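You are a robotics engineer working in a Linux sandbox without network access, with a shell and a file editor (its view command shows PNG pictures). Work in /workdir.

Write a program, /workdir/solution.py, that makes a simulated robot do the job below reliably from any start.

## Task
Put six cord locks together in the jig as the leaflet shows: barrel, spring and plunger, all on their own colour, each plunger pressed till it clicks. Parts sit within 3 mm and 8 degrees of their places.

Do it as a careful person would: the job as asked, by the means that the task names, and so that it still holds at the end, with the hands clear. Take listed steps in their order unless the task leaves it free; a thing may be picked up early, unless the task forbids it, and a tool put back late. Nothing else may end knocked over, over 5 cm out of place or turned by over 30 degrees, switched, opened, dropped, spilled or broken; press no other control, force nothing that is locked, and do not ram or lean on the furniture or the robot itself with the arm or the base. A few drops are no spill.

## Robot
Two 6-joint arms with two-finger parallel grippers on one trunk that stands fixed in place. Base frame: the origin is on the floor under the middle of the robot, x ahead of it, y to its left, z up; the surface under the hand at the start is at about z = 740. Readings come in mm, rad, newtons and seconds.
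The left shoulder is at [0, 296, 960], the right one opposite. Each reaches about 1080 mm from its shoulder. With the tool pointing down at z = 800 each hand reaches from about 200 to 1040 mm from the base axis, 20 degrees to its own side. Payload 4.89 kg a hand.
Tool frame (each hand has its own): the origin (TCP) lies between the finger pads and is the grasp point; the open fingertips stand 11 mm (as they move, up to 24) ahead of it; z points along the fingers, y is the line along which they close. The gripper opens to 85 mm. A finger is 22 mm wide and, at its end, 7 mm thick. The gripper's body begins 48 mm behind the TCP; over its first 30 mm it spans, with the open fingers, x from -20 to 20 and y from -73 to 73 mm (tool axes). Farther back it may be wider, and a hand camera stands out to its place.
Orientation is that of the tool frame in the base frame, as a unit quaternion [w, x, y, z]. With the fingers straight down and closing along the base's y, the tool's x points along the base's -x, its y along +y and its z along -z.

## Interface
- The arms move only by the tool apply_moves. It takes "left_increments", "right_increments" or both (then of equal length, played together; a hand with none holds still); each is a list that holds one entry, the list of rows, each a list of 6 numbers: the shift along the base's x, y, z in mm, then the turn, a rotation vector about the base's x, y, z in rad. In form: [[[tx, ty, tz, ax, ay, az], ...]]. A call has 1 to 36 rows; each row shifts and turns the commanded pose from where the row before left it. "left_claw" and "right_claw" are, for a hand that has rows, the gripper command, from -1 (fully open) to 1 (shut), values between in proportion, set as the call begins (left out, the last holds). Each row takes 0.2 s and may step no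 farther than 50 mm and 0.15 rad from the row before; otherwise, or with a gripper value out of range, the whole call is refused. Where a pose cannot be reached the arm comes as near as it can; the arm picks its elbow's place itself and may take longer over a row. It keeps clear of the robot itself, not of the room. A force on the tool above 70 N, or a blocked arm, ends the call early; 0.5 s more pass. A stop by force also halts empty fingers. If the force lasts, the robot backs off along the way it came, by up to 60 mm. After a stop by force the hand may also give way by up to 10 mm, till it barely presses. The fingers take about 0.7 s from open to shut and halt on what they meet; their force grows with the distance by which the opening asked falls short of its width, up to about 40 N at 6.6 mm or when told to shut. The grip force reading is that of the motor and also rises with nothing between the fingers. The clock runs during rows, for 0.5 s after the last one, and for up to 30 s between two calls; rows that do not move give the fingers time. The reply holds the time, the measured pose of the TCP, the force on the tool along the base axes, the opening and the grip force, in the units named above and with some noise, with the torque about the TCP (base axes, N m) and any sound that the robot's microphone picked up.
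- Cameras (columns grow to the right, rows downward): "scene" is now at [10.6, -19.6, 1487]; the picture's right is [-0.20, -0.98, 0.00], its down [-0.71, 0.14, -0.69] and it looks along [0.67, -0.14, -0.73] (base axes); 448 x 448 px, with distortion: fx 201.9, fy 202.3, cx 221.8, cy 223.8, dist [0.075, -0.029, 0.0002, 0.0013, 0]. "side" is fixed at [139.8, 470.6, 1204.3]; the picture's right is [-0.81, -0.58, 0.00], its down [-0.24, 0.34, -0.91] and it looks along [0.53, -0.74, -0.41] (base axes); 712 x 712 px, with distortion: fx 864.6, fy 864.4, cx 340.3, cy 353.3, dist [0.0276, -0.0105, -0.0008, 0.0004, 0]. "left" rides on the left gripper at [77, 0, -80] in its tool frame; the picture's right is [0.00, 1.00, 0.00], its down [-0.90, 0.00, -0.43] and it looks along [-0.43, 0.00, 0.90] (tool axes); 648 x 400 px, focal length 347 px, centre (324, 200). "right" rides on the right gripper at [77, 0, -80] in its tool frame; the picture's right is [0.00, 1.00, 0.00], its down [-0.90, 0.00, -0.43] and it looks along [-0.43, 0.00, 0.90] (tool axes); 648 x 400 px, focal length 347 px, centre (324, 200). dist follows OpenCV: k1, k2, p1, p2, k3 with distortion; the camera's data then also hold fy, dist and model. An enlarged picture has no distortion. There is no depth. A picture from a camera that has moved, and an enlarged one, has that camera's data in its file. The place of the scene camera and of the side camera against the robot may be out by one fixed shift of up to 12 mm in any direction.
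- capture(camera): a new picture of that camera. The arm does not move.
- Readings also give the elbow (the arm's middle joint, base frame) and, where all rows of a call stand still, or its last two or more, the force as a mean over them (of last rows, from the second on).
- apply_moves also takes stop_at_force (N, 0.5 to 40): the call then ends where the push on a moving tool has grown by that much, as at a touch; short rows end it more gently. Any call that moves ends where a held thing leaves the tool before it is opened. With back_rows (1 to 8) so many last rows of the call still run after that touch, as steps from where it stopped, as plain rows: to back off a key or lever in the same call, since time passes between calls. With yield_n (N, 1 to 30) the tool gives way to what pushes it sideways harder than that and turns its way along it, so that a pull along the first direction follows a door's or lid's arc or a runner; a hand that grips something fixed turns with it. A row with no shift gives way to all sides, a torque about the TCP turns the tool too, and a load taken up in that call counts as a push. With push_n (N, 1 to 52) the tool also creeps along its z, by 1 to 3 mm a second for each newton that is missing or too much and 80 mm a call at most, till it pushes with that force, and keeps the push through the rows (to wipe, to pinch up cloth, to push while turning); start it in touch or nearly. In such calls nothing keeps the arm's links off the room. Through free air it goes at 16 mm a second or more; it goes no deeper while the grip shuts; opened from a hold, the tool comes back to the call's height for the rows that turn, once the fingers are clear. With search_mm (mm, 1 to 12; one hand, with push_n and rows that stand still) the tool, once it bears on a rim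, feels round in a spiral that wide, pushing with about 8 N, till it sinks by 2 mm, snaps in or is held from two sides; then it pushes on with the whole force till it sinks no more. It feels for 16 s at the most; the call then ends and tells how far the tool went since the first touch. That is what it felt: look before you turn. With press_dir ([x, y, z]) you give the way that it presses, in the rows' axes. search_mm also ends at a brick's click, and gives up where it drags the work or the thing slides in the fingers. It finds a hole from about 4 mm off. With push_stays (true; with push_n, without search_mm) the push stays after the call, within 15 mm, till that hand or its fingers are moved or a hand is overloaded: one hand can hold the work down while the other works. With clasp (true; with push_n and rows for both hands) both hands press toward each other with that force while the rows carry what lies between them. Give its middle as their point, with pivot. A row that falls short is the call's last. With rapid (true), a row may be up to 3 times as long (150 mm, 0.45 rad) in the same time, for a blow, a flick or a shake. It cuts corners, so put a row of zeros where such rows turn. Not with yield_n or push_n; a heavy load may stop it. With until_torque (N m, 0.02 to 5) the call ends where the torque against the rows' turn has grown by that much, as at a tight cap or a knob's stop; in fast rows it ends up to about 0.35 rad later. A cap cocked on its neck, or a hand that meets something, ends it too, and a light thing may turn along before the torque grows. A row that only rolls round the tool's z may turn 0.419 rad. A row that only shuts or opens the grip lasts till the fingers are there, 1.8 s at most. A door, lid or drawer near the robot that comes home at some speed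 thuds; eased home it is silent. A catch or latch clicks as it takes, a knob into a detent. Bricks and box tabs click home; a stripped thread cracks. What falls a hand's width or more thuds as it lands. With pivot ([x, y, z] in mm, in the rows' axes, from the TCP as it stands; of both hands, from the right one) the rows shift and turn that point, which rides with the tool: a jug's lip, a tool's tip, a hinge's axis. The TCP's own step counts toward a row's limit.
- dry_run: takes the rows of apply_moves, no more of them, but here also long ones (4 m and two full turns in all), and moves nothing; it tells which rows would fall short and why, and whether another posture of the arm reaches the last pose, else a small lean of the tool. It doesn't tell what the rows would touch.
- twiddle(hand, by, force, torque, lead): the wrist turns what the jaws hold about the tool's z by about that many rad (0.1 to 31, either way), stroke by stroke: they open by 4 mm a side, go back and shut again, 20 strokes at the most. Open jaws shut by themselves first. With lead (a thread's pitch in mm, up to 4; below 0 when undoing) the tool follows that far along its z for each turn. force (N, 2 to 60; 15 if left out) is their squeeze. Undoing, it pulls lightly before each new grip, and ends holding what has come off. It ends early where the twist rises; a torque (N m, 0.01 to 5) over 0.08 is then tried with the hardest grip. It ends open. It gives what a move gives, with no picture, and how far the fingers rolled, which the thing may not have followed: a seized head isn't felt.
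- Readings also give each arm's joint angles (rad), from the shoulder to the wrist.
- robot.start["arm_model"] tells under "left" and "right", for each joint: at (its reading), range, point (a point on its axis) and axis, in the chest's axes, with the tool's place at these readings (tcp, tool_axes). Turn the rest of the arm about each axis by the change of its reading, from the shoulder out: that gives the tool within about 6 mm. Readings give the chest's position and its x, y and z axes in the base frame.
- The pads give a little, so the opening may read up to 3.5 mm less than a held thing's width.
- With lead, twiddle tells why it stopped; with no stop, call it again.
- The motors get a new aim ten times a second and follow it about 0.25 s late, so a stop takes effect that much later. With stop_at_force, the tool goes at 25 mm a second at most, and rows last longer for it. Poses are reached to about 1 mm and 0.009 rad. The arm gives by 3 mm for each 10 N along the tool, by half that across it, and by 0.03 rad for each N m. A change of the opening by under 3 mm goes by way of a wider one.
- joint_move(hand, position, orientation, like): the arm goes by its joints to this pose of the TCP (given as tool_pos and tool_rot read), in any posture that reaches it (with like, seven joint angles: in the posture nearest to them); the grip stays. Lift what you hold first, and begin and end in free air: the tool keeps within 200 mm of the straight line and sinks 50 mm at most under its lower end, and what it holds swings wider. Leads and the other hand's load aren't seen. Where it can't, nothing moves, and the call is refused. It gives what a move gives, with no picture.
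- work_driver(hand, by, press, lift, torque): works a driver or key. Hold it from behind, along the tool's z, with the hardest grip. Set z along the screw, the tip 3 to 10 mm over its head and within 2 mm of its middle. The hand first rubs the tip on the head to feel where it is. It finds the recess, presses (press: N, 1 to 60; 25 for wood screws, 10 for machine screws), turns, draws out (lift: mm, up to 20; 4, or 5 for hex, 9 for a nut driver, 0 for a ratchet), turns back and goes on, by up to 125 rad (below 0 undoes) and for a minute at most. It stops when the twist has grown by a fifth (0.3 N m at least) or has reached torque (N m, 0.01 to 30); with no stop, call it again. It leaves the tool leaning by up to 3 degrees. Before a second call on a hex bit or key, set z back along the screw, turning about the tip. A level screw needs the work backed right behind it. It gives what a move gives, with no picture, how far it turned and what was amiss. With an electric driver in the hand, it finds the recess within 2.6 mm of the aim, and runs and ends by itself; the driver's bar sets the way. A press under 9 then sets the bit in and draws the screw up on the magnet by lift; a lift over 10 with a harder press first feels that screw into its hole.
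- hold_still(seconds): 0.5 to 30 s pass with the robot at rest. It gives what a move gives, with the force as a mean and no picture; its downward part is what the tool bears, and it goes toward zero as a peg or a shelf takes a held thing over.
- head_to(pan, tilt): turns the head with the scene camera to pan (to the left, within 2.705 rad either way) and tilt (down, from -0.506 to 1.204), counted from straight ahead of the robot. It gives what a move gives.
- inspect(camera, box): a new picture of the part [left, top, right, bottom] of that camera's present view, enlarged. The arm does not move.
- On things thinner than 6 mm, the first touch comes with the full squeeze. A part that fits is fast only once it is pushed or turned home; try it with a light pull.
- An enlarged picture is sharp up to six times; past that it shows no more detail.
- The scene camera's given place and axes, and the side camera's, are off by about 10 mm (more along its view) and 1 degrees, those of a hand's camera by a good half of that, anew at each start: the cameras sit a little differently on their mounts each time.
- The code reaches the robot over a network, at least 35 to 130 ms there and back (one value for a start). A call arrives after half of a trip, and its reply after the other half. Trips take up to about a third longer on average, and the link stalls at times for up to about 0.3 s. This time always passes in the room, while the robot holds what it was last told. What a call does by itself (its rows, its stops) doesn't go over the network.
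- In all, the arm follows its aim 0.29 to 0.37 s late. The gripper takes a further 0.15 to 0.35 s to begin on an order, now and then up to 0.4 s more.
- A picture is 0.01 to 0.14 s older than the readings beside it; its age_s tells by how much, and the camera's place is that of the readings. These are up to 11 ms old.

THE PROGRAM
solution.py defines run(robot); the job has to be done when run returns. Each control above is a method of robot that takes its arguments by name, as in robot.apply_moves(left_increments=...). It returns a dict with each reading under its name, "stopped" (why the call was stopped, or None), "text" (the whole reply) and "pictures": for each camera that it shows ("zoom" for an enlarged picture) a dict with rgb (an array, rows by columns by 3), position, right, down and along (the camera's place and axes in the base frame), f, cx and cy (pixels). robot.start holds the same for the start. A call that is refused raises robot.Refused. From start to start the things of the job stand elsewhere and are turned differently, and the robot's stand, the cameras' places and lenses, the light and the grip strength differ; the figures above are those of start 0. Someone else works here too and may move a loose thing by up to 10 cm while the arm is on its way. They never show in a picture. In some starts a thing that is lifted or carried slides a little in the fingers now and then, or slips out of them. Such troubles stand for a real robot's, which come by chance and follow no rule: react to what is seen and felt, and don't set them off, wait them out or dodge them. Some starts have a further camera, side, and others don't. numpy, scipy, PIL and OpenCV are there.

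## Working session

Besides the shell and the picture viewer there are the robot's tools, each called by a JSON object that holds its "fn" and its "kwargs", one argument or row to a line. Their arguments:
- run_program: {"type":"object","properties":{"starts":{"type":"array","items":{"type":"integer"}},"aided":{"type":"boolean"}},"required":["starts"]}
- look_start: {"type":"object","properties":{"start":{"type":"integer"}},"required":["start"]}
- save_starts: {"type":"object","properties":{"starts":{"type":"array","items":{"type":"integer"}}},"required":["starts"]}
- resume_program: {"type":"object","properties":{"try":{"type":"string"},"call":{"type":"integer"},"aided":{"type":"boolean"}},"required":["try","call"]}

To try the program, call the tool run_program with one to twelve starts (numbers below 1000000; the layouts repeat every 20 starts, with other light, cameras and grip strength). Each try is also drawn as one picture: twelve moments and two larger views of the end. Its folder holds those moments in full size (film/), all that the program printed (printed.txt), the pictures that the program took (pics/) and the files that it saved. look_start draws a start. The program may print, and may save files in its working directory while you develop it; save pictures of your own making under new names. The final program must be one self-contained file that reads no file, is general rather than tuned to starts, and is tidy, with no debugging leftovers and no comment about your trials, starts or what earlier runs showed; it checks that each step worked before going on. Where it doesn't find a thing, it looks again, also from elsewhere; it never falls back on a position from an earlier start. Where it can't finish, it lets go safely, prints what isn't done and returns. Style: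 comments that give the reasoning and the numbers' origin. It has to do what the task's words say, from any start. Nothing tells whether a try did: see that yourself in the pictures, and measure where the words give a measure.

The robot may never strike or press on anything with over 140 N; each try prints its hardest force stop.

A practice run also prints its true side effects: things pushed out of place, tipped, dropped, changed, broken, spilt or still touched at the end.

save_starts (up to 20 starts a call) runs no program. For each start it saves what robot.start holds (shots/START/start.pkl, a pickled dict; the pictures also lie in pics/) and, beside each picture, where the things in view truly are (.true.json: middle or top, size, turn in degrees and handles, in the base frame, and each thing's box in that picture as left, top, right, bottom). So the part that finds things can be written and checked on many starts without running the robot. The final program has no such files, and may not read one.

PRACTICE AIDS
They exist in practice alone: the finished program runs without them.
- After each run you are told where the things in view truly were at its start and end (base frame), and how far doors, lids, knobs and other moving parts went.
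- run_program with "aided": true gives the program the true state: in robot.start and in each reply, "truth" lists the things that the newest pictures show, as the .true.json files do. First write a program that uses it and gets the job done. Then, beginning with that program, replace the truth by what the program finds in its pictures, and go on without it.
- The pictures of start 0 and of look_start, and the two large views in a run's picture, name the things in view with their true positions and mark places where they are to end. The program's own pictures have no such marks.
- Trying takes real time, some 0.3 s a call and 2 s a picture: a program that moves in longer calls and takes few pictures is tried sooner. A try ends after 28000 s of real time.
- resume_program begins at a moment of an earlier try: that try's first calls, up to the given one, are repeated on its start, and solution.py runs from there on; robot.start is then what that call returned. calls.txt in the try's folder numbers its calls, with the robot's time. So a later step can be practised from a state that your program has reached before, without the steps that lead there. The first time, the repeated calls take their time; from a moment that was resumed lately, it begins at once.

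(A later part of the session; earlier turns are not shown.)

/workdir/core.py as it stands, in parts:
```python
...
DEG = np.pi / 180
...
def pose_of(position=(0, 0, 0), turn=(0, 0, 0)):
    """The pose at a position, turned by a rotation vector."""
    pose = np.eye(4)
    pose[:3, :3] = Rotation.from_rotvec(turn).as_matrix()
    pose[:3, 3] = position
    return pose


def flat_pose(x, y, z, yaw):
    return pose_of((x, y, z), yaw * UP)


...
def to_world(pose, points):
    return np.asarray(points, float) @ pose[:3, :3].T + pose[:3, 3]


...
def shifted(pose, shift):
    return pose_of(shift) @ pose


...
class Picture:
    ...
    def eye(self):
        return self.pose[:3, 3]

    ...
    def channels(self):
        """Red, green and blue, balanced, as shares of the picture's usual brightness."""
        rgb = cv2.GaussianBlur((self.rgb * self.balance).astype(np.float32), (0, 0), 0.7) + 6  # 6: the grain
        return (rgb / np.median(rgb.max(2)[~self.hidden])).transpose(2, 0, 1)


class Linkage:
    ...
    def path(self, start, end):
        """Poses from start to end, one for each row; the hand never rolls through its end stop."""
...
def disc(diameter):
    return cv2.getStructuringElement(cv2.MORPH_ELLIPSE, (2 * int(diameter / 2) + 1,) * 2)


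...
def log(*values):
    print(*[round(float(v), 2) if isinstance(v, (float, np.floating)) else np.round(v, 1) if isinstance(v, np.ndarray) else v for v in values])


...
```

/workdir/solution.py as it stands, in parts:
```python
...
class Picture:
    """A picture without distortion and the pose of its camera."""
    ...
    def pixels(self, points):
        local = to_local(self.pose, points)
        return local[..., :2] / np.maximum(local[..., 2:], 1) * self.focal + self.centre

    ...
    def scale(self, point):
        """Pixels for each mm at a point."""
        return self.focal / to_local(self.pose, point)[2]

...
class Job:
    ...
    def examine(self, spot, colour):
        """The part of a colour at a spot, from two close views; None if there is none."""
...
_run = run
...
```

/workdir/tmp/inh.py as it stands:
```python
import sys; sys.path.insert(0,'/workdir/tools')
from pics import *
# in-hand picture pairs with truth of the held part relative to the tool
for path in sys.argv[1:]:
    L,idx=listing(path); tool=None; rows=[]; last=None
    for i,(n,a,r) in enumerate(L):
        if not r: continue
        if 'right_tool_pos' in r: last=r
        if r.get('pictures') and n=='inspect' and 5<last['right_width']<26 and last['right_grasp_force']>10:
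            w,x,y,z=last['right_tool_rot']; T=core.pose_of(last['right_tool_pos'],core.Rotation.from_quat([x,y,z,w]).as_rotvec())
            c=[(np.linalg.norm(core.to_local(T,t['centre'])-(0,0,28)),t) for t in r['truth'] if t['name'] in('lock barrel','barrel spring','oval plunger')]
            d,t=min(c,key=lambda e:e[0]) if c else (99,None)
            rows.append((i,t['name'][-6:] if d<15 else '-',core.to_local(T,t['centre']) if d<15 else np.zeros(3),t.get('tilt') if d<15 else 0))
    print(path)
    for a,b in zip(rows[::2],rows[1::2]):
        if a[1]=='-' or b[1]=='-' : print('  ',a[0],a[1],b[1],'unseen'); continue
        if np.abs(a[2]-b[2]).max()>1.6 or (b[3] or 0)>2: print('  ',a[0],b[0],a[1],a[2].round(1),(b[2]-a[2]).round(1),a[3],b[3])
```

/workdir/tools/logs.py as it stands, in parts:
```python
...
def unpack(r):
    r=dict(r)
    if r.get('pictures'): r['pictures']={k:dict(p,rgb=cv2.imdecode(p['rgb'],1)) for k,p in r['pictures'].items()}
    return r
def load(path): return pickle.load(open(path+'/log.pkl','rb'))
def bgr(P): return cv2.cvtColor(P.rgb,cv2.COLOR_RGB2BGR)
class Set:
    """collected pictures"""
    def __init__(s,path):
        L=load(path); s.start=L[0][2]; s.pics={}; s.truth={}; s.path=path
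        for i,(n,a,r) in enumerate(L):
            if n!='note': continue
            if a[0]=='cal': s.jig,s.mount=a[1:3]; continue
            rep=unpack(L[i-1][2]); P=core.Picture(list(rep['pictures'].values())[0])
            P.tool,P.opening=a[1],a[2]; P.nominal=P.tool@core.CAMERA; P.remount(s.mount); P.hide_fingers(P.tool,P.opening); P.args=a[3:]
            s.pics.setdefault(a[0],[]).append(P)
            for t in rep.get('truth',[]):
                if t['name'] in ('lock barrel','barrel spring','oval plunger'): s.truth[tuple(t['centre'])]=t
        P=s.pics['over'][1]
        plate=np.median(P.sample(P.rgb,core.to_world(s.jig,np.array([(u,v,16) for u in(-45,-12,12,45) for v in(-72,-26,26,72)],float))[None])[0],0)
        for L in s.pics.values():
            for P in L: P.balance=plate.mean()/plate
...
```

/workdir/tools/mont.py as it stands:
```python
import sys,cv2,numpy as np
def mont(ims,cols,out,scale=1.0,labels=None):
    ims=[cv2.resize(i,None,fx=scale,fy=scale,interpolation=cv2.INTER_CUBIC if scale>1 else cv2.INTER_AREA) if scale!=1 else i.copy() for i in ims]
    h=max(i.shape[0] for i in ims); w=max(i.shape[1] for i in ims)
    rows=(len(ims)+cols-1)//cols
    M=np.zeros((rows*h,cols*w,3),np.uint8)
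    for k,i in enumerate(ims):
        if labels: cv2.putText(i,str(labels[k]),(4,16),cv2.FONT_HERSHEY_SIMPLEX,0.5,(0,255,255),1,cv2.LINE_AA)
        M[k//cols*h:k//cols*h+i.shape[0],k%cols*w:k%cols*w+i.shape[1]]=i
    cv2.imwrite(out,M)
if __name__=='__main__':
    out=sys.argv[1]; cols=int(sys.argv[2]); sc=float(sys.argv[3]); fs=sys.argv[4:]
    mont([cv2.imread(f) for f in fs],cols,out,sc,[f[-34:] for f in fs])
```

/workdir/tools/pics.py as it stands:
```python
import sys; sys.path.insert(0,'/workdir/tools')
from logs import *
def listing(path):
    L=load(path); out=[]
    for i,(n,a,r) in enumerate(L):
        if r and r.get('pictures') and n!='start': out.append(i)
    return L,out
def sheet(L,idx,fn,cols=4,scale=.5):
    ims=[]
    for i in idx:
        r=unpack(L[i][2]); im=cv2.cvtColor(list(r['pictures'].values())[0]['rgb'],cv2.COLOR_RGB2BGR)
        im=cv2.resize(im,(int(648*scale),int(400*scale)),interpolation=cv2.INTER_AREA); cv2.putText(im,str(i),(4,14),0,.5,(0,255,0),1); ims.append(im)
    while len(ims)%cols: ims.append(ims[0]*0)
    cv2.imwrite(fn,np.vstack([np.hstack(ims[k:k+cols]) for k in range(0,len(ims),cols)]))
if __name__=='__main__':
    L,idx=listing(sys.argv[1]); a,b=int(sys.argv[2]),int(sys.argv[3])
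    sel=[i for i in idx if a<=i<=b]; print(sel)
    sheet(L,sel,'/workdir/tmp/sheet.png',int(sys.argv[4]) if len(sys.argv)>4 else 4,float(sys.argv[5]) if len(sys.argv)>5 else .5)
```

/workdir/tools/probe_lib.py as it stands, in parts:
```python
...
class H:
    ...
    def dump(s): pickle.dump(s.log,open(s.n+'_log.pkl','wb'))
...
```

```bash
cd /workdir; python3 tmp/inh.py runs/011_start0 runs/012_start* | grep -c unseen; python3 - <<'E'
import sys; sys.path.insert(0,'/workdir/tools')
from pics import *
L,idx=listing('runs/012_start3')
sheet(L,[155,158],'tmp/sheet.png',2,1)
for i in range(150,182):
    n,a,r=L[i]
    if n=='apply_moves':
        print(i,len(a['right_increments'][0]),np.sum(a['right_increments'][0],0)[:3].round(1),{k:v for k,v in a.items() if k!='right_increments'},r['right_tool_pos'],r['right_force'],r['right_width'],r['right_grasp_force'],r['stopped'])
    else: print(i,n,[(t['centre'],t.get('tilt')) for t in r['truth'] if t['name']=='lock barrel'])
E
sed -n 76,91p runs/012_start3/printed.txt | cut -c1-200
```

```text
16
150 10 [ -2.1  -0.1 -46.5] {'stop_at_force': 4} [423.4, -122.5, 804.2] [0.3, -0.9, -0.3] 35.3 0.1 None
151 1 [-0.3  0.8 -0.2] {} [422.1, -122.4, 803.1] [0.2, 0.4, 0.1] 35.3 0.0 None
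152 1 [0.6 0.8 0.6] {} [423.7, -121.5, 803.2] [0.4, 0.1, 0.1] 35.3 0.1 None
153 10 [ -0.8   0.2 -18.2] {'stop_at_force': 4} [423.3, -121.5, 785.3] [0.1, 0.4, 0.3] 35.3 0.0 None
154 1 [0. 0. 0.] {'right_claw': 1.0} [423.4, -121.5, 785.6] [-0.2, -0.5, 0.9] 20.3 38.7 None
155 inspect [([667.0, 161.0, 758.0], 0), ([464.0, 3.0, 758.0], 0), ([445.0, -45.0, 758.0], 0), ([599.0, 35.0, 762.0], 0), ([766.0, -81.0, 758.0], 0), ([423.0, -122.0, 758.0], 1)]
156 2 [ 0.   0.  66.5] {} [422.4, -123.5, 853.5] [0.6, 0.2, 0.1] 20.1 38.5 None
157 10 [ 196.5 -109.2   -1.5] {} [618.3, -233.2, 851.5] [-0.8, 0.6, 0.3] 20.1 38.8 None
158 inspect [([667.0, 161.0, 758.0], 0), ([464.0, 3.0, 758.0], 0), ([445.0, -45.0, 758.0], 0), ([599.0, 35.0, 762.0], 0), ([766.0, -81.0, 758.0], 0), ([618.0, -233.0, 827.0], 1)]
159 10 [  0.6   0.5 -45.8] {'stop_at_force': 4} [619.9, -228.7, 804.2] [0.3, -0.3, -0.2] 20.1 39.0 None
160 1 [-0.7 -2.8  1. ] {} [619.3, -231.8, 805.2] [0.3, -0.1, -0.2] 20.1 38.9 None
161 1 [-0.3 -0.6  0.3] {} [619.2, -231.8, 806.1] [0.4, 0.0, -0.2] 20.1 38.4 None
162 1 [-0.2 -0.6 -0.3] {} [619.1, -232.9, 805.2] [-0.1, 0.1, 0.0] 20.1 38.8 None
163 17 [ -0.2   0.2 -16.5] {'stop_at_force': 8} [618.7, -232.5, 788.6] [-0.3, 0.4, 0.5] 20.1 39.0 None
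164 1 [0. 0. 0.] {'right_claw': 0.354066985645933} [618.6, -232.5, 788.6] [-0.3, 0.0, 0.1] 27.8 0.0 None
165 2 [ 0.  0. 63.] {} [620.4, -234.0, 853.4] [-0.5, 0.1, 0.0] 27.8 0.0 None
166 2 [0. 0. 0.] {} [620.4, -233.9, 853.2] [-0.5, -0.3, -0.8] 27.8 0.0 None
167 inspect [([667.0, 161.0, 758.0], 0), ([464.0, 3.0, 758.0], 0), ([445.0, -45.0, 758.0], 0), ([599.0, 35.0, 762.0], 0), ([766.0, -81.0, 758.0], 0), ([619.0, -232.0, 764.0], 0)]
168 1 [0. 0. 0.] {'right_claw': 0.1866028708133971} [620.4, -233.9, 853.2] [-0.3, 0.2, 0.1] 34.7 0.0 None
169 10 [-175.2  188.1   -2.2] {} [442.9, -44.3, 848.2] [0.0, 0.3, 0.8] 34.7 0.0 None
170 inspect [([667.0, 161.0, 758.0], 0), ([464.0, 3.0, 758.0], 0), ([445.0, -45.0, 758.0], 0), ([599.0, 35.0, 762.0], 0), ([766.0, -81.0, 758.0], 0), ([619.0, -232.0, 764.0], 0)]
171 10 [  1.7  -1.3 -45.1] {'stop_at_force': 4} [445.5, -44.7, 804.4] [0.0, -1.0, 0.0] 34.7 0.1 None
172 1 [-0.7 -0.6 -0.9] {} [445.2, -45.9, 803.4] [-0.5, 0.1, -0.2] 34.7 0.3 None
173 10 [ -0.6   0.3 -19.2] {'stop_at_force': 4} [443.7, -45.8, 782.9] [0.3, -0.2, -0.4] 34.7 0.0 None
174 1 [0. 0. 0.] {'right_claw': 1.0} [443.7, -45.8, 783.0] [-0.6, 0.3, 0.1] 20.0 38.8 None
175 inspect [([667.0, 161.0, 758.0], 0), ([464.0, 3.0, 758.0], 0), ([444.0, -45.0, 758.0], 0), ([599.0, 35.0, 762.0], 0), ([766.0, -81.0, 758.0], 0), ([619.0, -232.0, 764.0], 0)]
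176 2 [ 0.   0.  69.2] {} [442.9, -46.5, 854.4] [0.1, 0.3, -0.9] 20.0 39.3 None
177 11 [ 228.  -186.1   -2.4] {} [670.5, -232.5, 849.8] [-0.7, -0.1, 1.3] 20.0 38.9 None
178 inspect [([667.0, 161.0, 758.0], 0), ([464.0, 3.0, 758.0], 0), ([671.0, -231.0, 825.0], 1), ([599.0, 35.0, 762.0], 0), ([766.0, -81.0, 758.0], 0), ([619.0, -232.0, 764.0], 0)]
179 10 [  0.4  -0.1 -46. ] {'stop_at_force': 4} [671.4, -232.6, 804.8] [-0.7, -0.2, -1.2] 20.0 39.2 None
180 18 [ -0.5   0.  -18. ] {'stop_at_force': 8} [671.5, -232.9, 796.8] [-1.5, 0.0, 1.4] 20.0 38.5 stopped in row 13 (right hand): the force on the tool changed by as much as was asked; the commanded pose now lies on the row's line, as far along as the tool got
181 1 [0. 0. 0.] {'right_claw': 0.354066985645933} [672.7, -232.4, 796.0] [-0.1, 0.0, 0.2] 27.1 0.0 None
  set down [-0.2 -0.9 -1.2] [ 0.2 -0.3 -0.1]
examine [ 744.8 -191.2  748.6] steel spring [ 743.9 -191.1  749.9] 0.06 -4.44 0.76
pick steel spring [ 743.9 -191.1  749.9] lean [ 0.1 -0. ] hold [ 0.   0.  26.2] 9.4 23.4 seen [-0.   0.1  0. ] 0.85
  in hand low 9.5 [ 0.1  0.2 -0.1] 0.9 0.7
  in hand high 9.5 [-0.  0. -0.] 0.0 0.0
  fit True [ 0.2  0.2 -0. ] [0.1 0.  0.2] 9.5 
MISSED no spring can be fetched
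examine [487.6 238.1 751.8] red plunger [490.8 244.1 759.5] 85.96 135.12 0.36
examine [699.8 317.7 751.8] black plunger [710.5 335.3 746. ] 90.25 -90.49 0.33
examine [699.6 211.7 751.8] black plunger [688.4 220.6 744.7] 82.63 89.17 0.28
examine [ 416.6 -409.8  751.8] steel spring [ 416.3 -408.9  750.1] 0.04 75.44 0.75
stock [0, 0, 0, 0]
pick steel spring [ 416.3 -408.9  750.1] lean [ 0. -0.] hold [ 0.   0.  26.2] 9.4 23.4 seen [ 0.5 -0.4  0. ] 0.96
  in hand low 9.4 [-0.3  0.2  0. ] -2.1 0.63
  in hand high 9.4 [ 0.6  0.1 -0.4] 4.09 0.43
  fit False [ 0.4  0.3 -0.5] [-0.2 -0.1 -0.3] 9.4 
```

View /workdir/tmp/sheet.png

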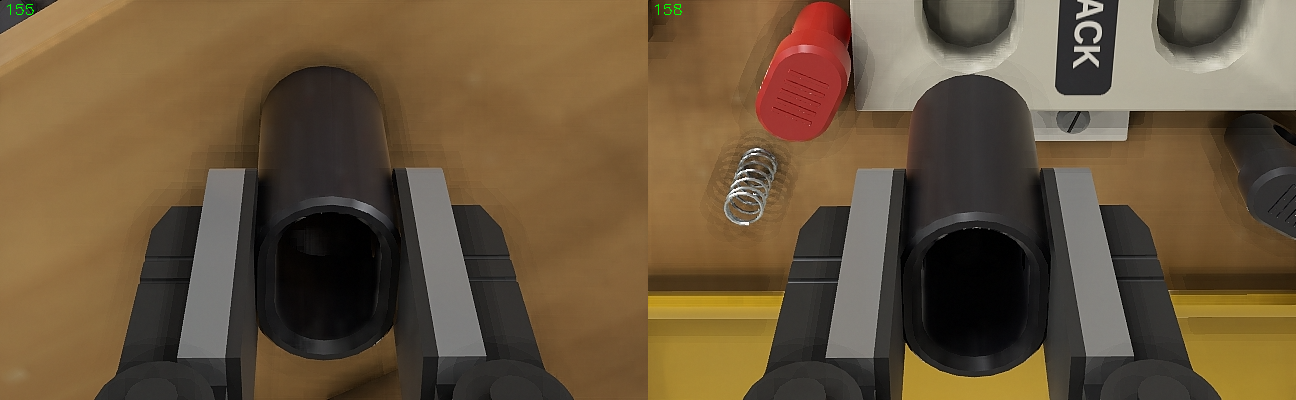

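```bash
cd /workdir; sed -n 43,58p runs/012_start2/printed.txt | cut -c1-150; sed -n 28,36p runs/012_start4/printed.txt | cut -c1-150; grep -E "examine.*steel" runs/012_start13/printed.txt runs/012_start3/printed.txt | cut -c1-150; python3 - <<'E'
import sys; sys.path.insert(0,'/workdir/tools')
from pics import *
L,idx=listing('runs/012_start13')
sel=[i for i in idx if L[i][0]=='inspect' and any(t['name']=='barrel spring' and t['centre'][2]<747 for t in L[i][2]['truth'])]
print(sel, [t for t in L[sel[0]][2]['truth'] if t['name']=='barrel spring' and t['centre'][2]<747])
sheet(L,sel[:6],'tmp/sheet.png',3,.66)
E
```

```text
pick red barrel [798.6 -39.  758.5] lean [0.  0.1] hold [ 0.   0.  27.2] 20 34 seen [-0.1  0.2  0. ] 1.0
MISSED the red barrel is not in the fingers 0.0
examine [860.8   2.  752.5] red barrel [863.2   2.6 758.6] 0.17 75.74 0.99
examine [540.6 193.8 752.5] red plunger [539.7 190.6 756.3] 0.08 -1.19 0.39
examine [748.6 267.9 752.5] black barrel [758.4 278.7 757.3] 91.67 -1.38 0.29
stock [0, 0, 0, 0]
pick red barrel [863.2   2.6 758.6] lean [ -3.7 -14.4] hold [ 0.   6.1 25.9] 28 42 seen [-0.  0. -0.] 1.0
  in hand low 28.4 [-0.4  0.3  0.6] 3.13 0.96
  in hand high 28.4 [-0.6  0.3  0.9] 2.63 0.98
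  set down [ 0.5 -0.7  0.2] [ 0.  -0.8  0.3]
examine [ 515.3 -120.9  758.7] red barrel [ 515.2 -119.9  758.6] 0.07 89.48 1.0
pick red barrel [ 515.2 -119.9  758.6] lean [0.  0.1] hold [ 0.   0.  27.2] 20 34 seen [-0.1  0.3 -0. ] 1.0
  in hand low 20.1 [-1.1  0.1  1.4] 3.17 0.92
  in hand high 20.1 [-1.6  0.2  2. ] 2.32 0.92
  fit True [ 0.8 -0.3  0. ] [-2.5  0.7  6.2] 20.1 
  check [ 0.2  4.7 -8.3] 0.85
pick black barrel [466.2 -60.8 757.8] lean [-0.2 -0.1] hold [ 0.   0.  27.2] 20 34 seen [-0.8 -0.1 -0. ] 0.68
MISSED the black barrel is not in the fingers 0.0
examine [491.3 244.  752. ] red plunger [494.2 246.4 755.3] 0.06 101.25 0.41
examine [699.3 317.9 752. ] black barrel [710.5 327.8 754.1] 89.29 -2.06 0.29
examine [435.1  -9.9 752. ] black barrel [434.1  -6.3 757.6] 0.1 1.33 0.76
examine [ 657.  -178.1  752. ] steel spring [ 646.2 -182.5  755.6] 88.0 0.61 0.47
examine [ 645.  -184.1  752. ] steel spring [ 645.8 -182.5  755.6] 88.33 0.08 0.46
stock [0, 0, 0, 0]
pick black barrel [434.1  -6.3 757.6] lean [-0.1 -0. ] hold [ 0.   0.  27.2] 20 34 seen [-0.2  0.2  0. ] 0.72
runs/012_start13/printed.txt:examine [ 483.1 -210.2  752.2] steel spring [ 485.4 -207.3  744.9] 79.96 151.78 0.55
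runs/012_start13/printed.txt:examine [472.8 119.7 752.2] steel spring [473.5 118.2 750.7] 0.04 6.91 1.0
runs/012_start13/printed.txt:examine [ 583.2 -258.1  752.2] steel spring [ 582.3 -259.3  750.3] 0.05 8.46 0.99
runs/012_start13/printed.txt:examine [ 497.1 -226.2  752.2] steel spring [ 496.  -228.1  750.8] 0.07 7.81 0.81
runs/012_start13/printed.txt:examine [611.  -70.1 752.2] steel spring [611.3 -70.8 750.6] 0.03 -15.55 0.99
runs/012_start13/printed.txt:examine [ 781.1 -155.9  752.2] steel spring [ 782.6 -156.6  750.8] 0.01 2.51 1.0
runs/012_start13/printed.txt:examine [695.  -92.  752.2] steel spring [694.2 -95.8 744.8] 140.01 149.35 0.27
runs/012_start13/printed.txt:examine [624.6 221.9 752.2] steel spring [618.7 216.3 756.7] 135.93 125.22 0.38
runs/012_start13/printed.txt:examine [865.  -75.8 752.2] steel spring [879.4 -58.6 763. ] 90.15 -7.39 0.41
runs/012_start13/printed.txt:examine [ 707.1 -180.   752.2] steel spring [ 696.1 -180.7  755.9] 93.27 -2.46 0.33
runs/012_start13/printed.txt:examine [498.8  77.8 752.2] steel spring [496.6  73.2 746.5] 40.77 -17.22 0.2
runs/012_start13/printed.txt:examine [ 695.1 -186.   752.2] steel spring [ 696.1 -181.4  756.9] 86.72 -179.74 0.41
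runs/012_start13/printed.txt:examine [ 695.  -130.   752.2] steel spring [ 694.8 -127.9  754.2] 91.55 0.67 0.59
runs/012_start13/printed.txt:examine [ 483.1 -210.2  752.2] steel spring [ 485.5 -207.5  744.7] 91.26 155.28 0.56
runs/012_start3/printed.txt:examine [783.2 -22.4 751.8] steel spring [783.2 -23.1 749.6] 0.11 -33.22 0.74
runs/012_start3/printed.txt:examine [ 416.6 -409.8  751.8] steel spring [ 417.5 -409.3  749. ] 115.15 81.67 0.52
runs/012_start3/printed.txt:examine [ 424.8 -327.8  751.8] steel spring [ 424.7 -328.6  749.5] 0.14 4.05 0.78
runs/012_start3/printed.txt:examine [ 566.8 -284.1  751.8] steel spring [ 565.6 -283.1  750.1] 0.1 30.81 0.71
runs/012_start3/printed.txt:examine [ 756.6 -412.4  751.8] steel spring [ 755.6 -411.9  749. ] 0.02 -25.72 0.81
runs/012_start3/printed.txt:examine [607.1 -94.1 751.8] steel spring [607.5 -94.3 750.2] 0.11 8.82 0.62
runs/012_start3/printed.txt:examine [ 657.  -178.2  751.8] steel spring [ 647.6 -180.   751.2] 100.11 2.39 0.5
runs/012_start3/printed.txt:examine [ 644.9 -268.2  751.8] steel spring [ 643.5 -266.9  748.3] 144.08 35.36 0.51
runs/012_start3/printed.txt:examine [ 633.  -182.2  751.8] steel spring [ 646.2 -182.1  756.4] 88.7 -0.68 0.75
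runs/012_start3/printed.txt:examine [ 744.8 -191.2  748.6] steel spring [ 743.9 -191.1  749.9] 0.06 -4.44 0.76
runs/012_start3/printed.txt:examine [ 416.6 -409.8  751.8] steel spring [ 416.3 -408.9  750.1] 0.04 75.44 0.75
[2, 6, 8, 10, 12, 14, 16, 18, 20, 51, 53, 55, 57, 59, 61, 63, 65, 67, 69, 71, 73, 75, 77, 79, 81, 83, 85, 87, 90, 92, 94, 96, 98, 100, 102, 104, 106, 108, 110, 113, 115, 117, 119, 121, 123, 125, 127, 129, 131, 133, 135, 137, 139, 141, 143, 145, 147, 149, 151, 153, 155, 157, 159, 161, 163, 165, 167, 170, 175, 178, 184, 187, 193, 196, 203, 206, 211, 214, 222, 225, 230, 233, 240, 243, 248, 251, 258, 261, 266, 269, 277, 280, 285, 288, 297, 300, 305, 308, 315, 318, 322, 325, 334, 337, 341, 344, 351, 354, 358, 361, 385, 413, 415, 417, 419, 421, 423, 425, 427, 429, 431, 459, 461, 463, 465, 467, 469, 471, 473, 501, 503, 505, 507, 509, 511, 513, 515, 543, 545, 547, 549, 551, 553] [{'name': 'barrel spring', 'centre': [485.0, -207.0, 745.0], 'size': [10.0, 9.0, 20.0], 'yaw': 156.0, 'tilt': 90, 'foot_top_z': [738.0, 751.0]}]
```

View /workdir/tmp/sheet.png

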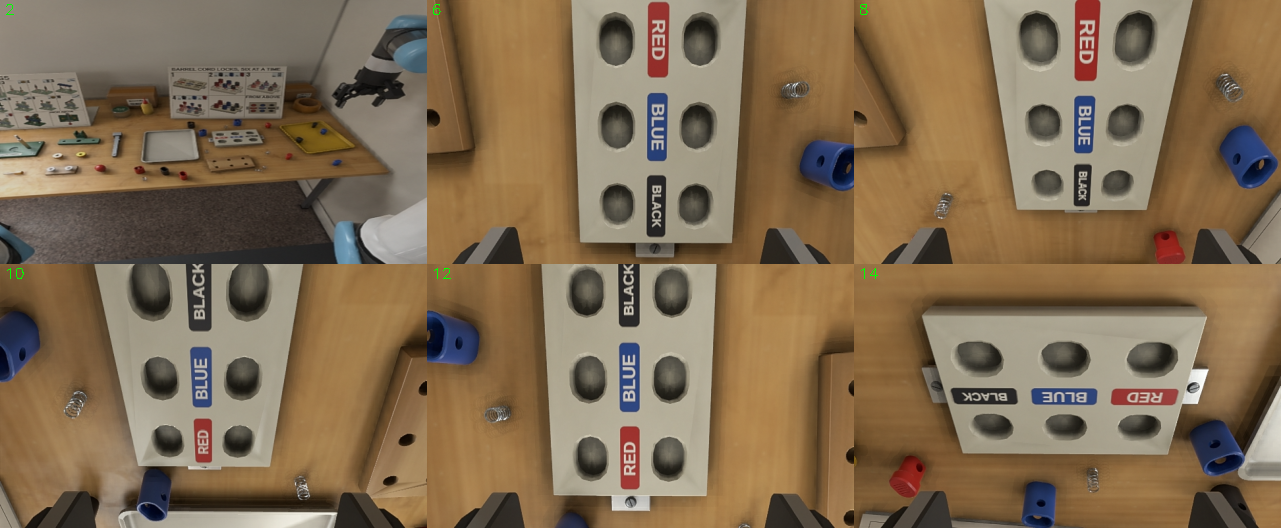

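```bash
cd /workdir; cat > tools/replay.py <<'E'
import sys,importlib.util,io,contextlib; sys.path.insert(0,'/workdir/tools')
from logs import *
class Stop(BaseException): pass
class Fake:
    def __init__(s,L,stop): s.L=L; s.i=1; s.stop=stop; s.start=unpack(L[0][2]); s.Refused=KeyError
    def note(s,*a): pass
    def __getattr__(s,name):
        def call(**kw):
            while s.i<len(s.L) and s.L[s.i][0]=='note': s.i+=1
            if s.i>=min(s.stop,len(s.L)): raise Stop
            n,a,r=s.L[s.i]; assert n==name,(s.i,n,name); s.i+=1
            return unpack(r)
        return call
def module(path):
    sp=importlib.util.spec_from_file_location('sol',path+'/solution.py'); m=importlib.util.module_from_spec(sp); sys.modules['sol']=m; sp.loader.exec_module(m); return m
def replay(path,stop=10**9,patch=None):
    m=module(path); jobs=[]; init=m.Job.__init__
    def grab(self,*a): jobs.append(self); init(self,*a)
    m.Job.__init__=grab; m.log=lambda *a:None
    F=Fake(load(path),stop)
    if patch: patch(m,F)
    try: m._run(F)
    except Stop: pass
    return m,jobs[0]
E
cat > tmp/grab.py <<'E'
# collect the examine() views of all runs, with the truth near each spot
import sys; sys.path.insert(0,'/workdir/tools')
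from replay import *
from multiprocessing import Pool
cv2.setNumThreads(1)
def work(path):
    out=[]
    def patch(m,F):
        rec=m.recognise
        def r(pictures,colour,spot):
            res=rec(pictures,colour,spot); T=[t for t in F.L[F.i-1][2].get('truth',[]) if t['name'] in('lock barrel','barrel spring','oval plunger') and np.linalg.norm(np.array(t['centre'])-spot)<18]
            out.append(dict(path=path,i=F.i,colour=colour,spot=spot,truth=T,share=res[1],pose=res[0].pose,pics=[dict(P.__dict__,rgb=cv2.imencode('.png',P.rgb)[1],hidden=np.packbits(P.hidden)) for P in pictures])); return res
        m.recognise=r
    try: replay(path,patch=patch)
    except AssertionError as e: print(path,e)
    pickle.dump(out,open(path+'/exam.pkl','wb')); return len(out)
print(Pool(2).map(work,sys.argv[1:],1))
E
time python3 tmp/grab.py runs/011_start0 runs/012_start*
cat >> tools/logs.py <<'E'
def exams(paths):
    for path in paths:
        for e in pickle.load(open(path+'/exam.pkl','rb')):
            Ps=[]
            for d in e['pics']:
                P=core.Picture.__new__(core.Picture); P.__dict__.update(d); P.rgb=cv2.imdecode(d['rgb'],1); P.hidden=np.unpackbits(d['hidden']).reshape(P.rgb.shape[:2])>0; Ps.append(P)
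            yield dict(e,pics=Ps)
def crop(P,point,half=22,size=200,im=None):
    c=P.pixels(point); r=half*P.scale(point); k=size/2/r
    return cv2.warpAffine(bgr(P) if im is None else im,np.array([[k,0,size/2-k*c[0]],[0,k,size/2-k*c[1]]]),(size,size),flags=cv2.INTER_CUBIC)
E
python3 - <<'E'
import sys; sys.path.insert(0,'/workdir/tools')
from logs import *
ims=[];lab=[]
for e in exams(['runs/012_start3','runs/012_start13']):
    if e['colour']=='steel' and e['share']>.45 and e['share']<.9:
        for P in e['pics']: ims.append(crop(P,e['pose'][:3,3],16,212)); lab.append('%.2f'%e['share'])
mont(ims[:24],6,'tmp/sheet.png',1,lab)
E
```

```text
DONE
STUCK no spring can be fetched
DONE
[26, 23, 45, 25, 32, 26, 26]
real	7m30.577s
user	13m18.881s
sys	0m6.290s
```

View /workdir/tmp/sheet.png

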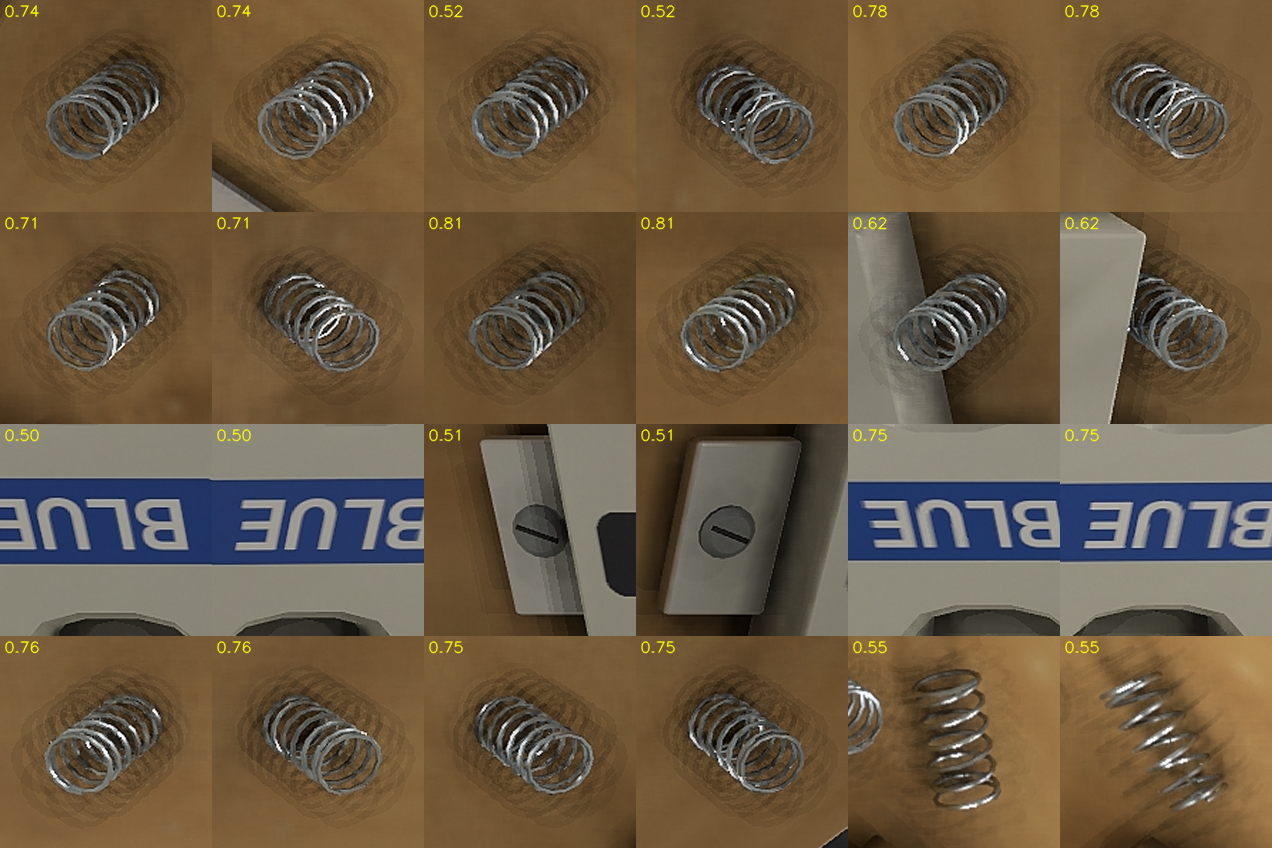

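```bash
cd /workdir; cat tmp/fit1.py | head -30; python3 - <<'E'
import sys; sys.path.insert(0,'/workdir/tools')
from logs import *
ims=[];lab=[]
for path in ['runs/007_start29','runs/008_start28','runs/008_start33']:
    S=Set(path)
    for P in S.pics['close']:
        t=P.args[0]
        if isinstance(t,dict) and t['name']=='barrel spring' and t['tilt']>20: ims.append(crop(P,np.array(t['centre']),16,318)); lab.append(str(t['centre']))
    print(S.pics['close'][0].args)
print(len(ims)); mont(ims[:12],4,'tmp/sheet.png',1,lab)
E
```

```text
import sys,time; sys.path.insert(0,'tools')
from logs import *
from core import *
from multiprocessing import Pool
cv2.setNumThreads(1)
def work(path):
    S=Set(path); by={}; out=[]; rng=np.random.default_rng(0)
    for Q in S.pics['close']: by.setdefault(tuple(Q.args[0]),[]).append(Q)
    for c,Ps in by.items():
        t=S.truth[c]
        if len(Ps)<2: continue
        if t['name']=='barrel spring': col='steel'
        else: col=max(COLOURS,key=lambda k:np.nanmean(Ps[0].sample(likeness(Ps[0],k,5),(np.array(c)+rng.normal(0,4,(200,3)))[None])))
        t0=time.time(); spot=np.array([c[0],c[1],750 if col=='steel' else 756])+rng.normal(0,2,3)*(1,1,0)
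        p,sh=recognise(Ps,col,spot)
        dy=wrapped(yaw_of(p.pose)-t['yaw']*DEG,np.pi)/DEG if col!='steel' else 0
        bad=p.shape.name not in t['name'] or np.linalg.norm(p.middle-c)>1.3 or abs(dy)>2.5 or abs(p.tilt/DEG-t['tilt'])>5 or sh<0.7
        out.append((path[-2:],str(p),p.middle-c,dy,p.tilt/DEG,sh,time.time()-t0,bad,[np.hstack([draw(P,p)[:,124:524],cv2.cvtColor((likeness(P,col,P.scale(c))*255).astype(np.uint8),8)[:,124:524]]) for P in Ps] if bad else []))
    return out
R=sum(Pool(2).map(work,sorted(glob.glob('runs/00[78]_*'))),[])
for k in sorted({r[1] for r in R}):
    A=[r for r in R if r[1]==k]; E=np.array([np.r_[r[2],r[3],r[5],r[6]] for r in A]); print(k,len(A),'med',np.median(E,0),'sd',E.std(0),'min share',E[:,4].min().round(2))
ims=[];lab=[]
for r in R:
    if r[7]: print(r[:2],r[2],np.round(r[3:6],2)); ims+=r[8]; lab+=[r[0]+r[1]]*2
if ims: mont(ims[:32],4,'tmp/m.png',0.5,lab)
(array([ 547., -443.,  754.]), 75)
(array([ 511., -532.,  754.]), 75)
(array([ 698., -484.,  758.]), 75)
0Traceback (most recent call last):
  File "<stdin>", line 10, in <module>
  File "/workdir/tools/mont.py", line 4, in mont
    h=max(i.shape[0] for i in ims); w=max(i.shape[1] for i in ims)
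ValueError: max() iterable argument is empty
```

View /workdir/tmp/sheet.png

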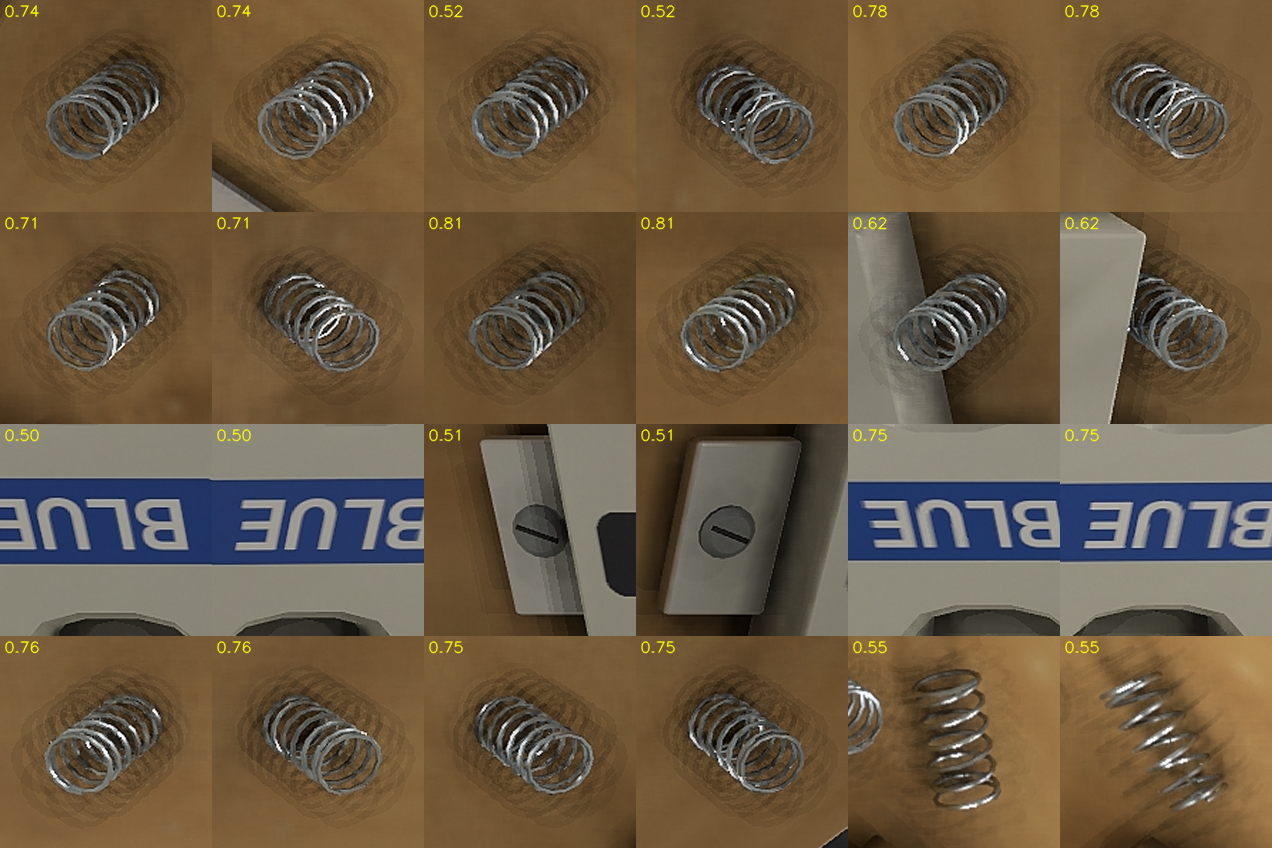

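```bash
cd /workdir; python3 - <<'E'
import sys; sys.path.insert(0,'/workdir/tools')
from logs import *
ims=[];lab=[]
for path in ['runs/007_start29','runs/008_start28','runs/008_start33']:
    S=Set(path)
    for P in S.pics['close']:
        t=S.truth[tuple(P.args[0])]
        if t['name']=='barrel spring' and t['tilt']>20: ims.append(crop(P,np.array(t['centre']),16,318)); lab.append(str(t['centre']))
print(len(ims)); mont(ims[:12],4,'tmp/sheet.png',1,lab)
E
```

```text
10
```

View /workdir/tmp/sheet.png

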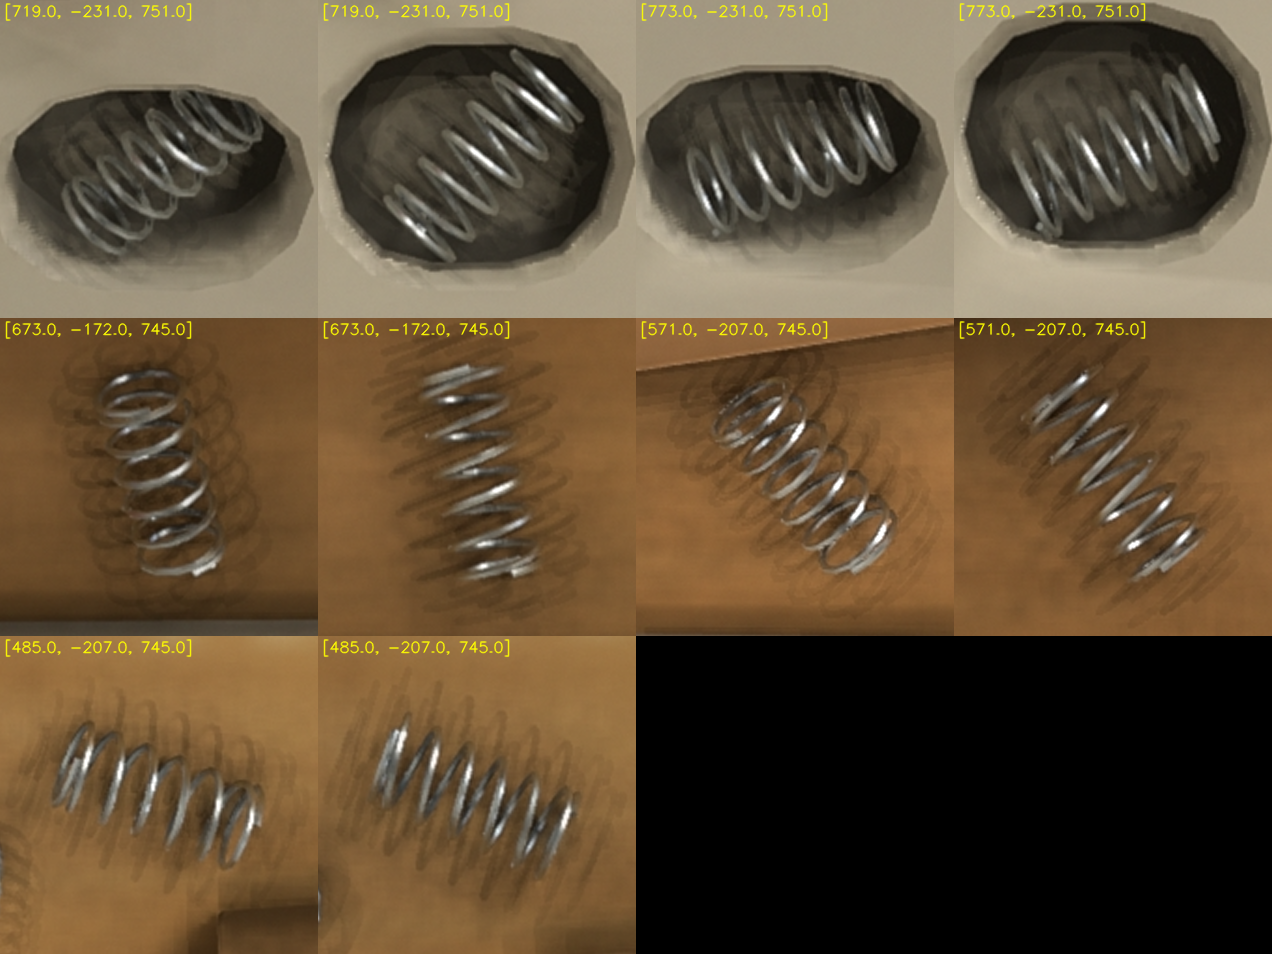

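```bash
cd /workdir; cat > tmp/coil.py <<'E'
import sys,time; sys.path.insert(0,'/workdir/tools')
from logs import *
from core import *
from scipy.optimize import minimize
def coil(N=7,e=1,ze=8.6,zt=9.5,R=4.2,hand=1):
    t=np.linspace(-N/2,N/2,169); return np.c_[R*np.cos(2*np.pi*t),hand*R*np.sin(2*np.pi*t),np.interp(t,(-N/2,e-N/2,N/2-e,N/2),(-zt,-ze,ze,zt))]
def wire_map(P,scale,kind=0):
    red,green,blue=ch=P.channels(); thin=disc(max(1.8*scale,5))
    if kind==0:
        lines=np.maximum(cv2.morphologyEx(blue,cv2.MORPH_TOPHAT,thin),cv2.morphologyEx(red,cv2.MORPH_BLACKHAT,thin)); return np.clip(lines/.2,0,1)
    if kind==1:
        return np.clip(cv2.morphologyEx(np.log(blue),cv2.MORPH_TOPHAT,thin)/.5,0,1)
    if kind==2:
        return np.clip(cv2.morphologyEx(blue,cv2.MORPH_TOPHAT,thin)/.25,0,1)
    if kind==3:
        a=cv2.morphologyEx(np.log(blue/red),cv2.MORPH_TOPHAT,thin); b=cv2.morphologyEx(np.log(blue),cv2.MORPH_TOPHAT,thin); return np.clip(a/.6+b/.8,0,1)
def band(im,scale): return cv2.GaussianBlur(im,(0,0),.25*scale)-cv2.GaussianBlur(im,(0,0),1.2*scale)
class View:
    def __init__(s,P,spot,kind):
        s.P=P; s.scale=P.scale(spot); s.im=band(wire_map(P,s.scale,kind).astype(np.float32),s.scale); s.im[P.hidden]=0
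    def template(s,pts):
        px=s.P.pixels(pts); lo=np.floor(px.min(0)-2*s.scale).astype(int); hi=np.ceil(px.max(0)+2*s.scale).astype(int)
        T=np.zeros((hi-lo)[::-1],np.uint8); cv2.polylines(T,[((px-lo)*16).astype(np.int32)],False,255,max(int(.8*s.scale),1),cv2.LINE_AA,4)
        return band(T.astype(np.float32),s.scale),lo
    def corr(s,pts,reach):
        T,lo=s.template(pts); r=int(reach*s.scale)
        W=cv2.warpAffine(s.im,np.array([[1,0,r-lo[0]],[0,1,r-lo[1]]],float),(T.shape[1]+2*r,T.shape[0]+2*r))
        return cv2.matchTemplate(W,T,cv2.TM_CCORR_NORMED),r
def search(V,spot,C):
    off=np.stack(np.meshgrid(np.arange(-7,7.1,.5),np.arange(-7,7.1,.5),np.arange(-9,16,.7),indexing='ij'),-1).reshape(-1,3)
    idx=[np.clip((v.P.pixels(spot+off)-v.P.pixels(spot)).round().astype(int)+int(16*v.scale),0,2*int(16*v.scale)) for v in V]
    res=[]
    for tilt,yaw in [(0,0)]+[(90,y) for y in range(0,180,15)]:
        for ph in range(0,360,45):
            pose=flat_pose(*spot,yaw*DEG)@pose_of(turn=(tilt*DEG,0,0))@flat_pose(0,0,0,ph*DEG)
            sc=np.mean([v.corr(to_world(pose,C),16)[0][i[:,1],i[:,0]] for v,i in zip(V,idx)],0)
            res.append((sc.max(),tilt,shifted(pose,off[sc.argmax()])))
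    res.sort(key=lambda r:-r[0]); return res
def refine(V,pose,C,tilt):
    sp=np.array([.4,.4,.4,.04*(tilt>0),.04*(tilt>0),.4])
    def cost(c):
        pts=to_world(pose@pose_of(*(c*sp).reshape(2,3)),C); return -sum(map_coordinates(v.im,v.P.pixels(pts).T[::-1],order=1).mean() for v in V)
    c=minimize(cost,np.zeros(6),method='Nelder-Mead',options=dict(initial_simplex=np.vstack([np.zeros(6),np.eye(6)]),xatol=.05,fatol=1e-4)).x
    pose=pose@pose_of(*(c*sp).reshape(2,3)); return score(V,pose,C),pose
def score(V,pose,C): return np.mean([v.corr(to_world(pose,C),0)[0][0,0] for v in V])
def data():
    D=[]
    for path in sorted(glob.glob('runs/00[78]_*')):
        S=Set(path); by={}
        for Q in S.pics['close']: by.setdefault(tuple(Q.args[0]),[]).append(Q)
        for c,Ps in by.items():
            if S.truth[c]['name']=='barrel spring' and len(Ps)>1: D.append(dict(path=path,pics=Ps[:2],spot=np.array([c[0]+2,c[1]-2,752]),t=S.truth[c]))
    for e in exams(sorted(glob.glob('runs/01[12]_*'))):
        if e['colour']=='steel':
            T=[t for t in e['truth'] if t['name']=='barrel spring' and np.hypot(*(np.array(t['centre'])-e['spot'])[:2])<7]; D.append(dict(path=e['path'],pics=e['pics'],spot=e['spot'],t=T[0] if T else None))
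    return D
if __name__=='__main__':
    D=data(); pickle.dump(D,open('tmp/springs.pkl','wb')); print(len(D))
    for d in [d for d in D if d['t'] and d['t']['tilt']>20][:7]:
        V=[View(P,d['spot'],2) for P in d['pics']]
        for hand in (1,-1):
            C=coil(hand=hand); r=search(V,d['spot'],C)[0]; s,pose=refine(V,r[2],C,r[1]); print(hand,round(r[0],2),r[1],round(s,2),pose[:3,3]-d['t']['centre'],end=' | ')
            if hand==1: keep=pose
        f=lambda p:-score(V,keep@pose_of(p[5:8]-1,(0,0,p[8]-1)),coil(*p[:5]))
        p0=np.array([7,1,8.6,9.5,4.2,1,1,1,1]); o=minimize(f,p0,method='Nelder-Mead',options=dict(initial_simplex=np.vstack([p0,p0+.25*np.eye(9)]))); print(o.x[:5],o.fun.round(2))
E
time python3 tmp/coil.py
```

```text
114
1 0.66 90 0.73 [-0.26  0.32  1.26] | -1 0.31 90 0.48 [-0.59  0.33  8.8 ] | [6.84 0.92 8.81 9.64 4.29] -0.79
1 0.52 90 0.69 [-0.98 -0.24  2.11] | -1 0.36 90 0.35 [-2.89 -5.89  6.75] | [7.03 1.   8.84 9.47 4.18] -0.71
1 0.69 90 0.68 [-0.38  0.24  0.06] | -1 0.43 90 0.43 [-0.26 -0.6   0.66] | [6.98 1.   8.91 9.62 4.25] -0.76
1 0.58 90 0.66 [-0.67  0.95  1.49] | -1 0.45 90 0.44 [-0.31  0.96  0.44] | [7.01 1.02 8.76 9.45 4.39] -0.71
1 0.58 90 0.61 [-1.27  0.37  0.93] | -1 0.46 90 0.56 [-1.81  0.22  8.35] | [6.99 1.   8.89 9.5  3.87] -0.68
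1 0.49 90 0.6 [ 0.17 -0.21  0.07] | -1 0.35 90 0.35 [ 1.75 -1.1   0.3 ] | [6.96 0.94 8.94 9.55 4.22] -0.64
1 0.5 90 0.58 [0.41 0.09 0.6 ] | -1 0.36 90 0.34 [-0.88  0.33 -0.04] | [7.04 0.92 9.28 9.5  4.2 ] -0.67
real	0m52.546s
user	0m51.238s
sys	0m1.150s
```

```bash
cd /workdir; cat > tmp/coil2.py <<'E'
import sys; sys.path.insert(0,'tmp')
from coil import *
from multiprocessing import Pool
cv2.setNumThreads(1)
D=pickle.load(open('tmp/springs.pkl','rb')); C=coil(7,1,8.85,9.55,4.25)
def work(a):
    d,kind=D[a[0]],a[1]; V=[View(P,d['spot'],kind) for P in d['pics']]; R=search(V,d['spot'],C)
    out=[refine(V,r[2],C,r[1])+(r[1],) for r in R[:3]]; s,pose,tilt=max(out,key=lambda o:o[0])
    return s,tilt,(pose[:3,3]-d['t']['centre'] if d['t'] else np.zeros(3))
with Pool(2) as p:
    for kind in map(int,sys.argv[1:]):
        t0=time.time(); R=p.map(work,[(k,kind) for k in range(len(D))]); true=np.array([d['t'] is not None for d in D]); s=np.array([r[0] for r in R]); E=np.array([r[2] for r in R])
        wrong=[(k,D[k]['path'][-7:],round(float(r[0]),2),r[1],r[2].round(1).tolist()) for k,r in enumerate(R) if true[k] and (abs(r[1]-D[k]['t']['tilt'])>20 or abs(r[2][:2]).max()>1.5)]
        print(kind,'true',np.sort(s[true])[:8],np.median(s[true]).round(2),'false',np.sort(s[~true])[::-1][:6],'sd',E[true].std(0),wrong,round(time.time()-t0))
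E
time python3 tmp/coil2.py 0 1 2 3
```

```text
0 true [0.43 0.44 0.45 0.46 0.47 0.47 0.5  0.5 ] 0.73 false [0.26 0.26 0.25 0.24 0.23 0.23] sd [0.34 0.37 0.47] [] 98
1 true [0.38 0.39 0.4  0.42 0.43 0.45 0.46 0.46] 0.63 false [0.31 0.3  0.26 0.25 0.24 0.22] sd [0.34 0.35 0.54] [] 100
2 true [0.4  0.41 0.42 0.42 0.45 0.45 0.47 0.49] 0.66 false [0.29 0.28 0.27 0.27 0.26 0.25] sd [0.35 0.35 0.52] [] 109
3 true [0.39 0.41 0.46 0.47 0.5  0.51 0.53 0.53] 0.73 false [0.36 0.3  0.29 0.25 0.25 0.25] sd [0.34 0.37 0.48] [] 104
real	6m52.883s
user	13m0.908s
sys	0m4.866s
```

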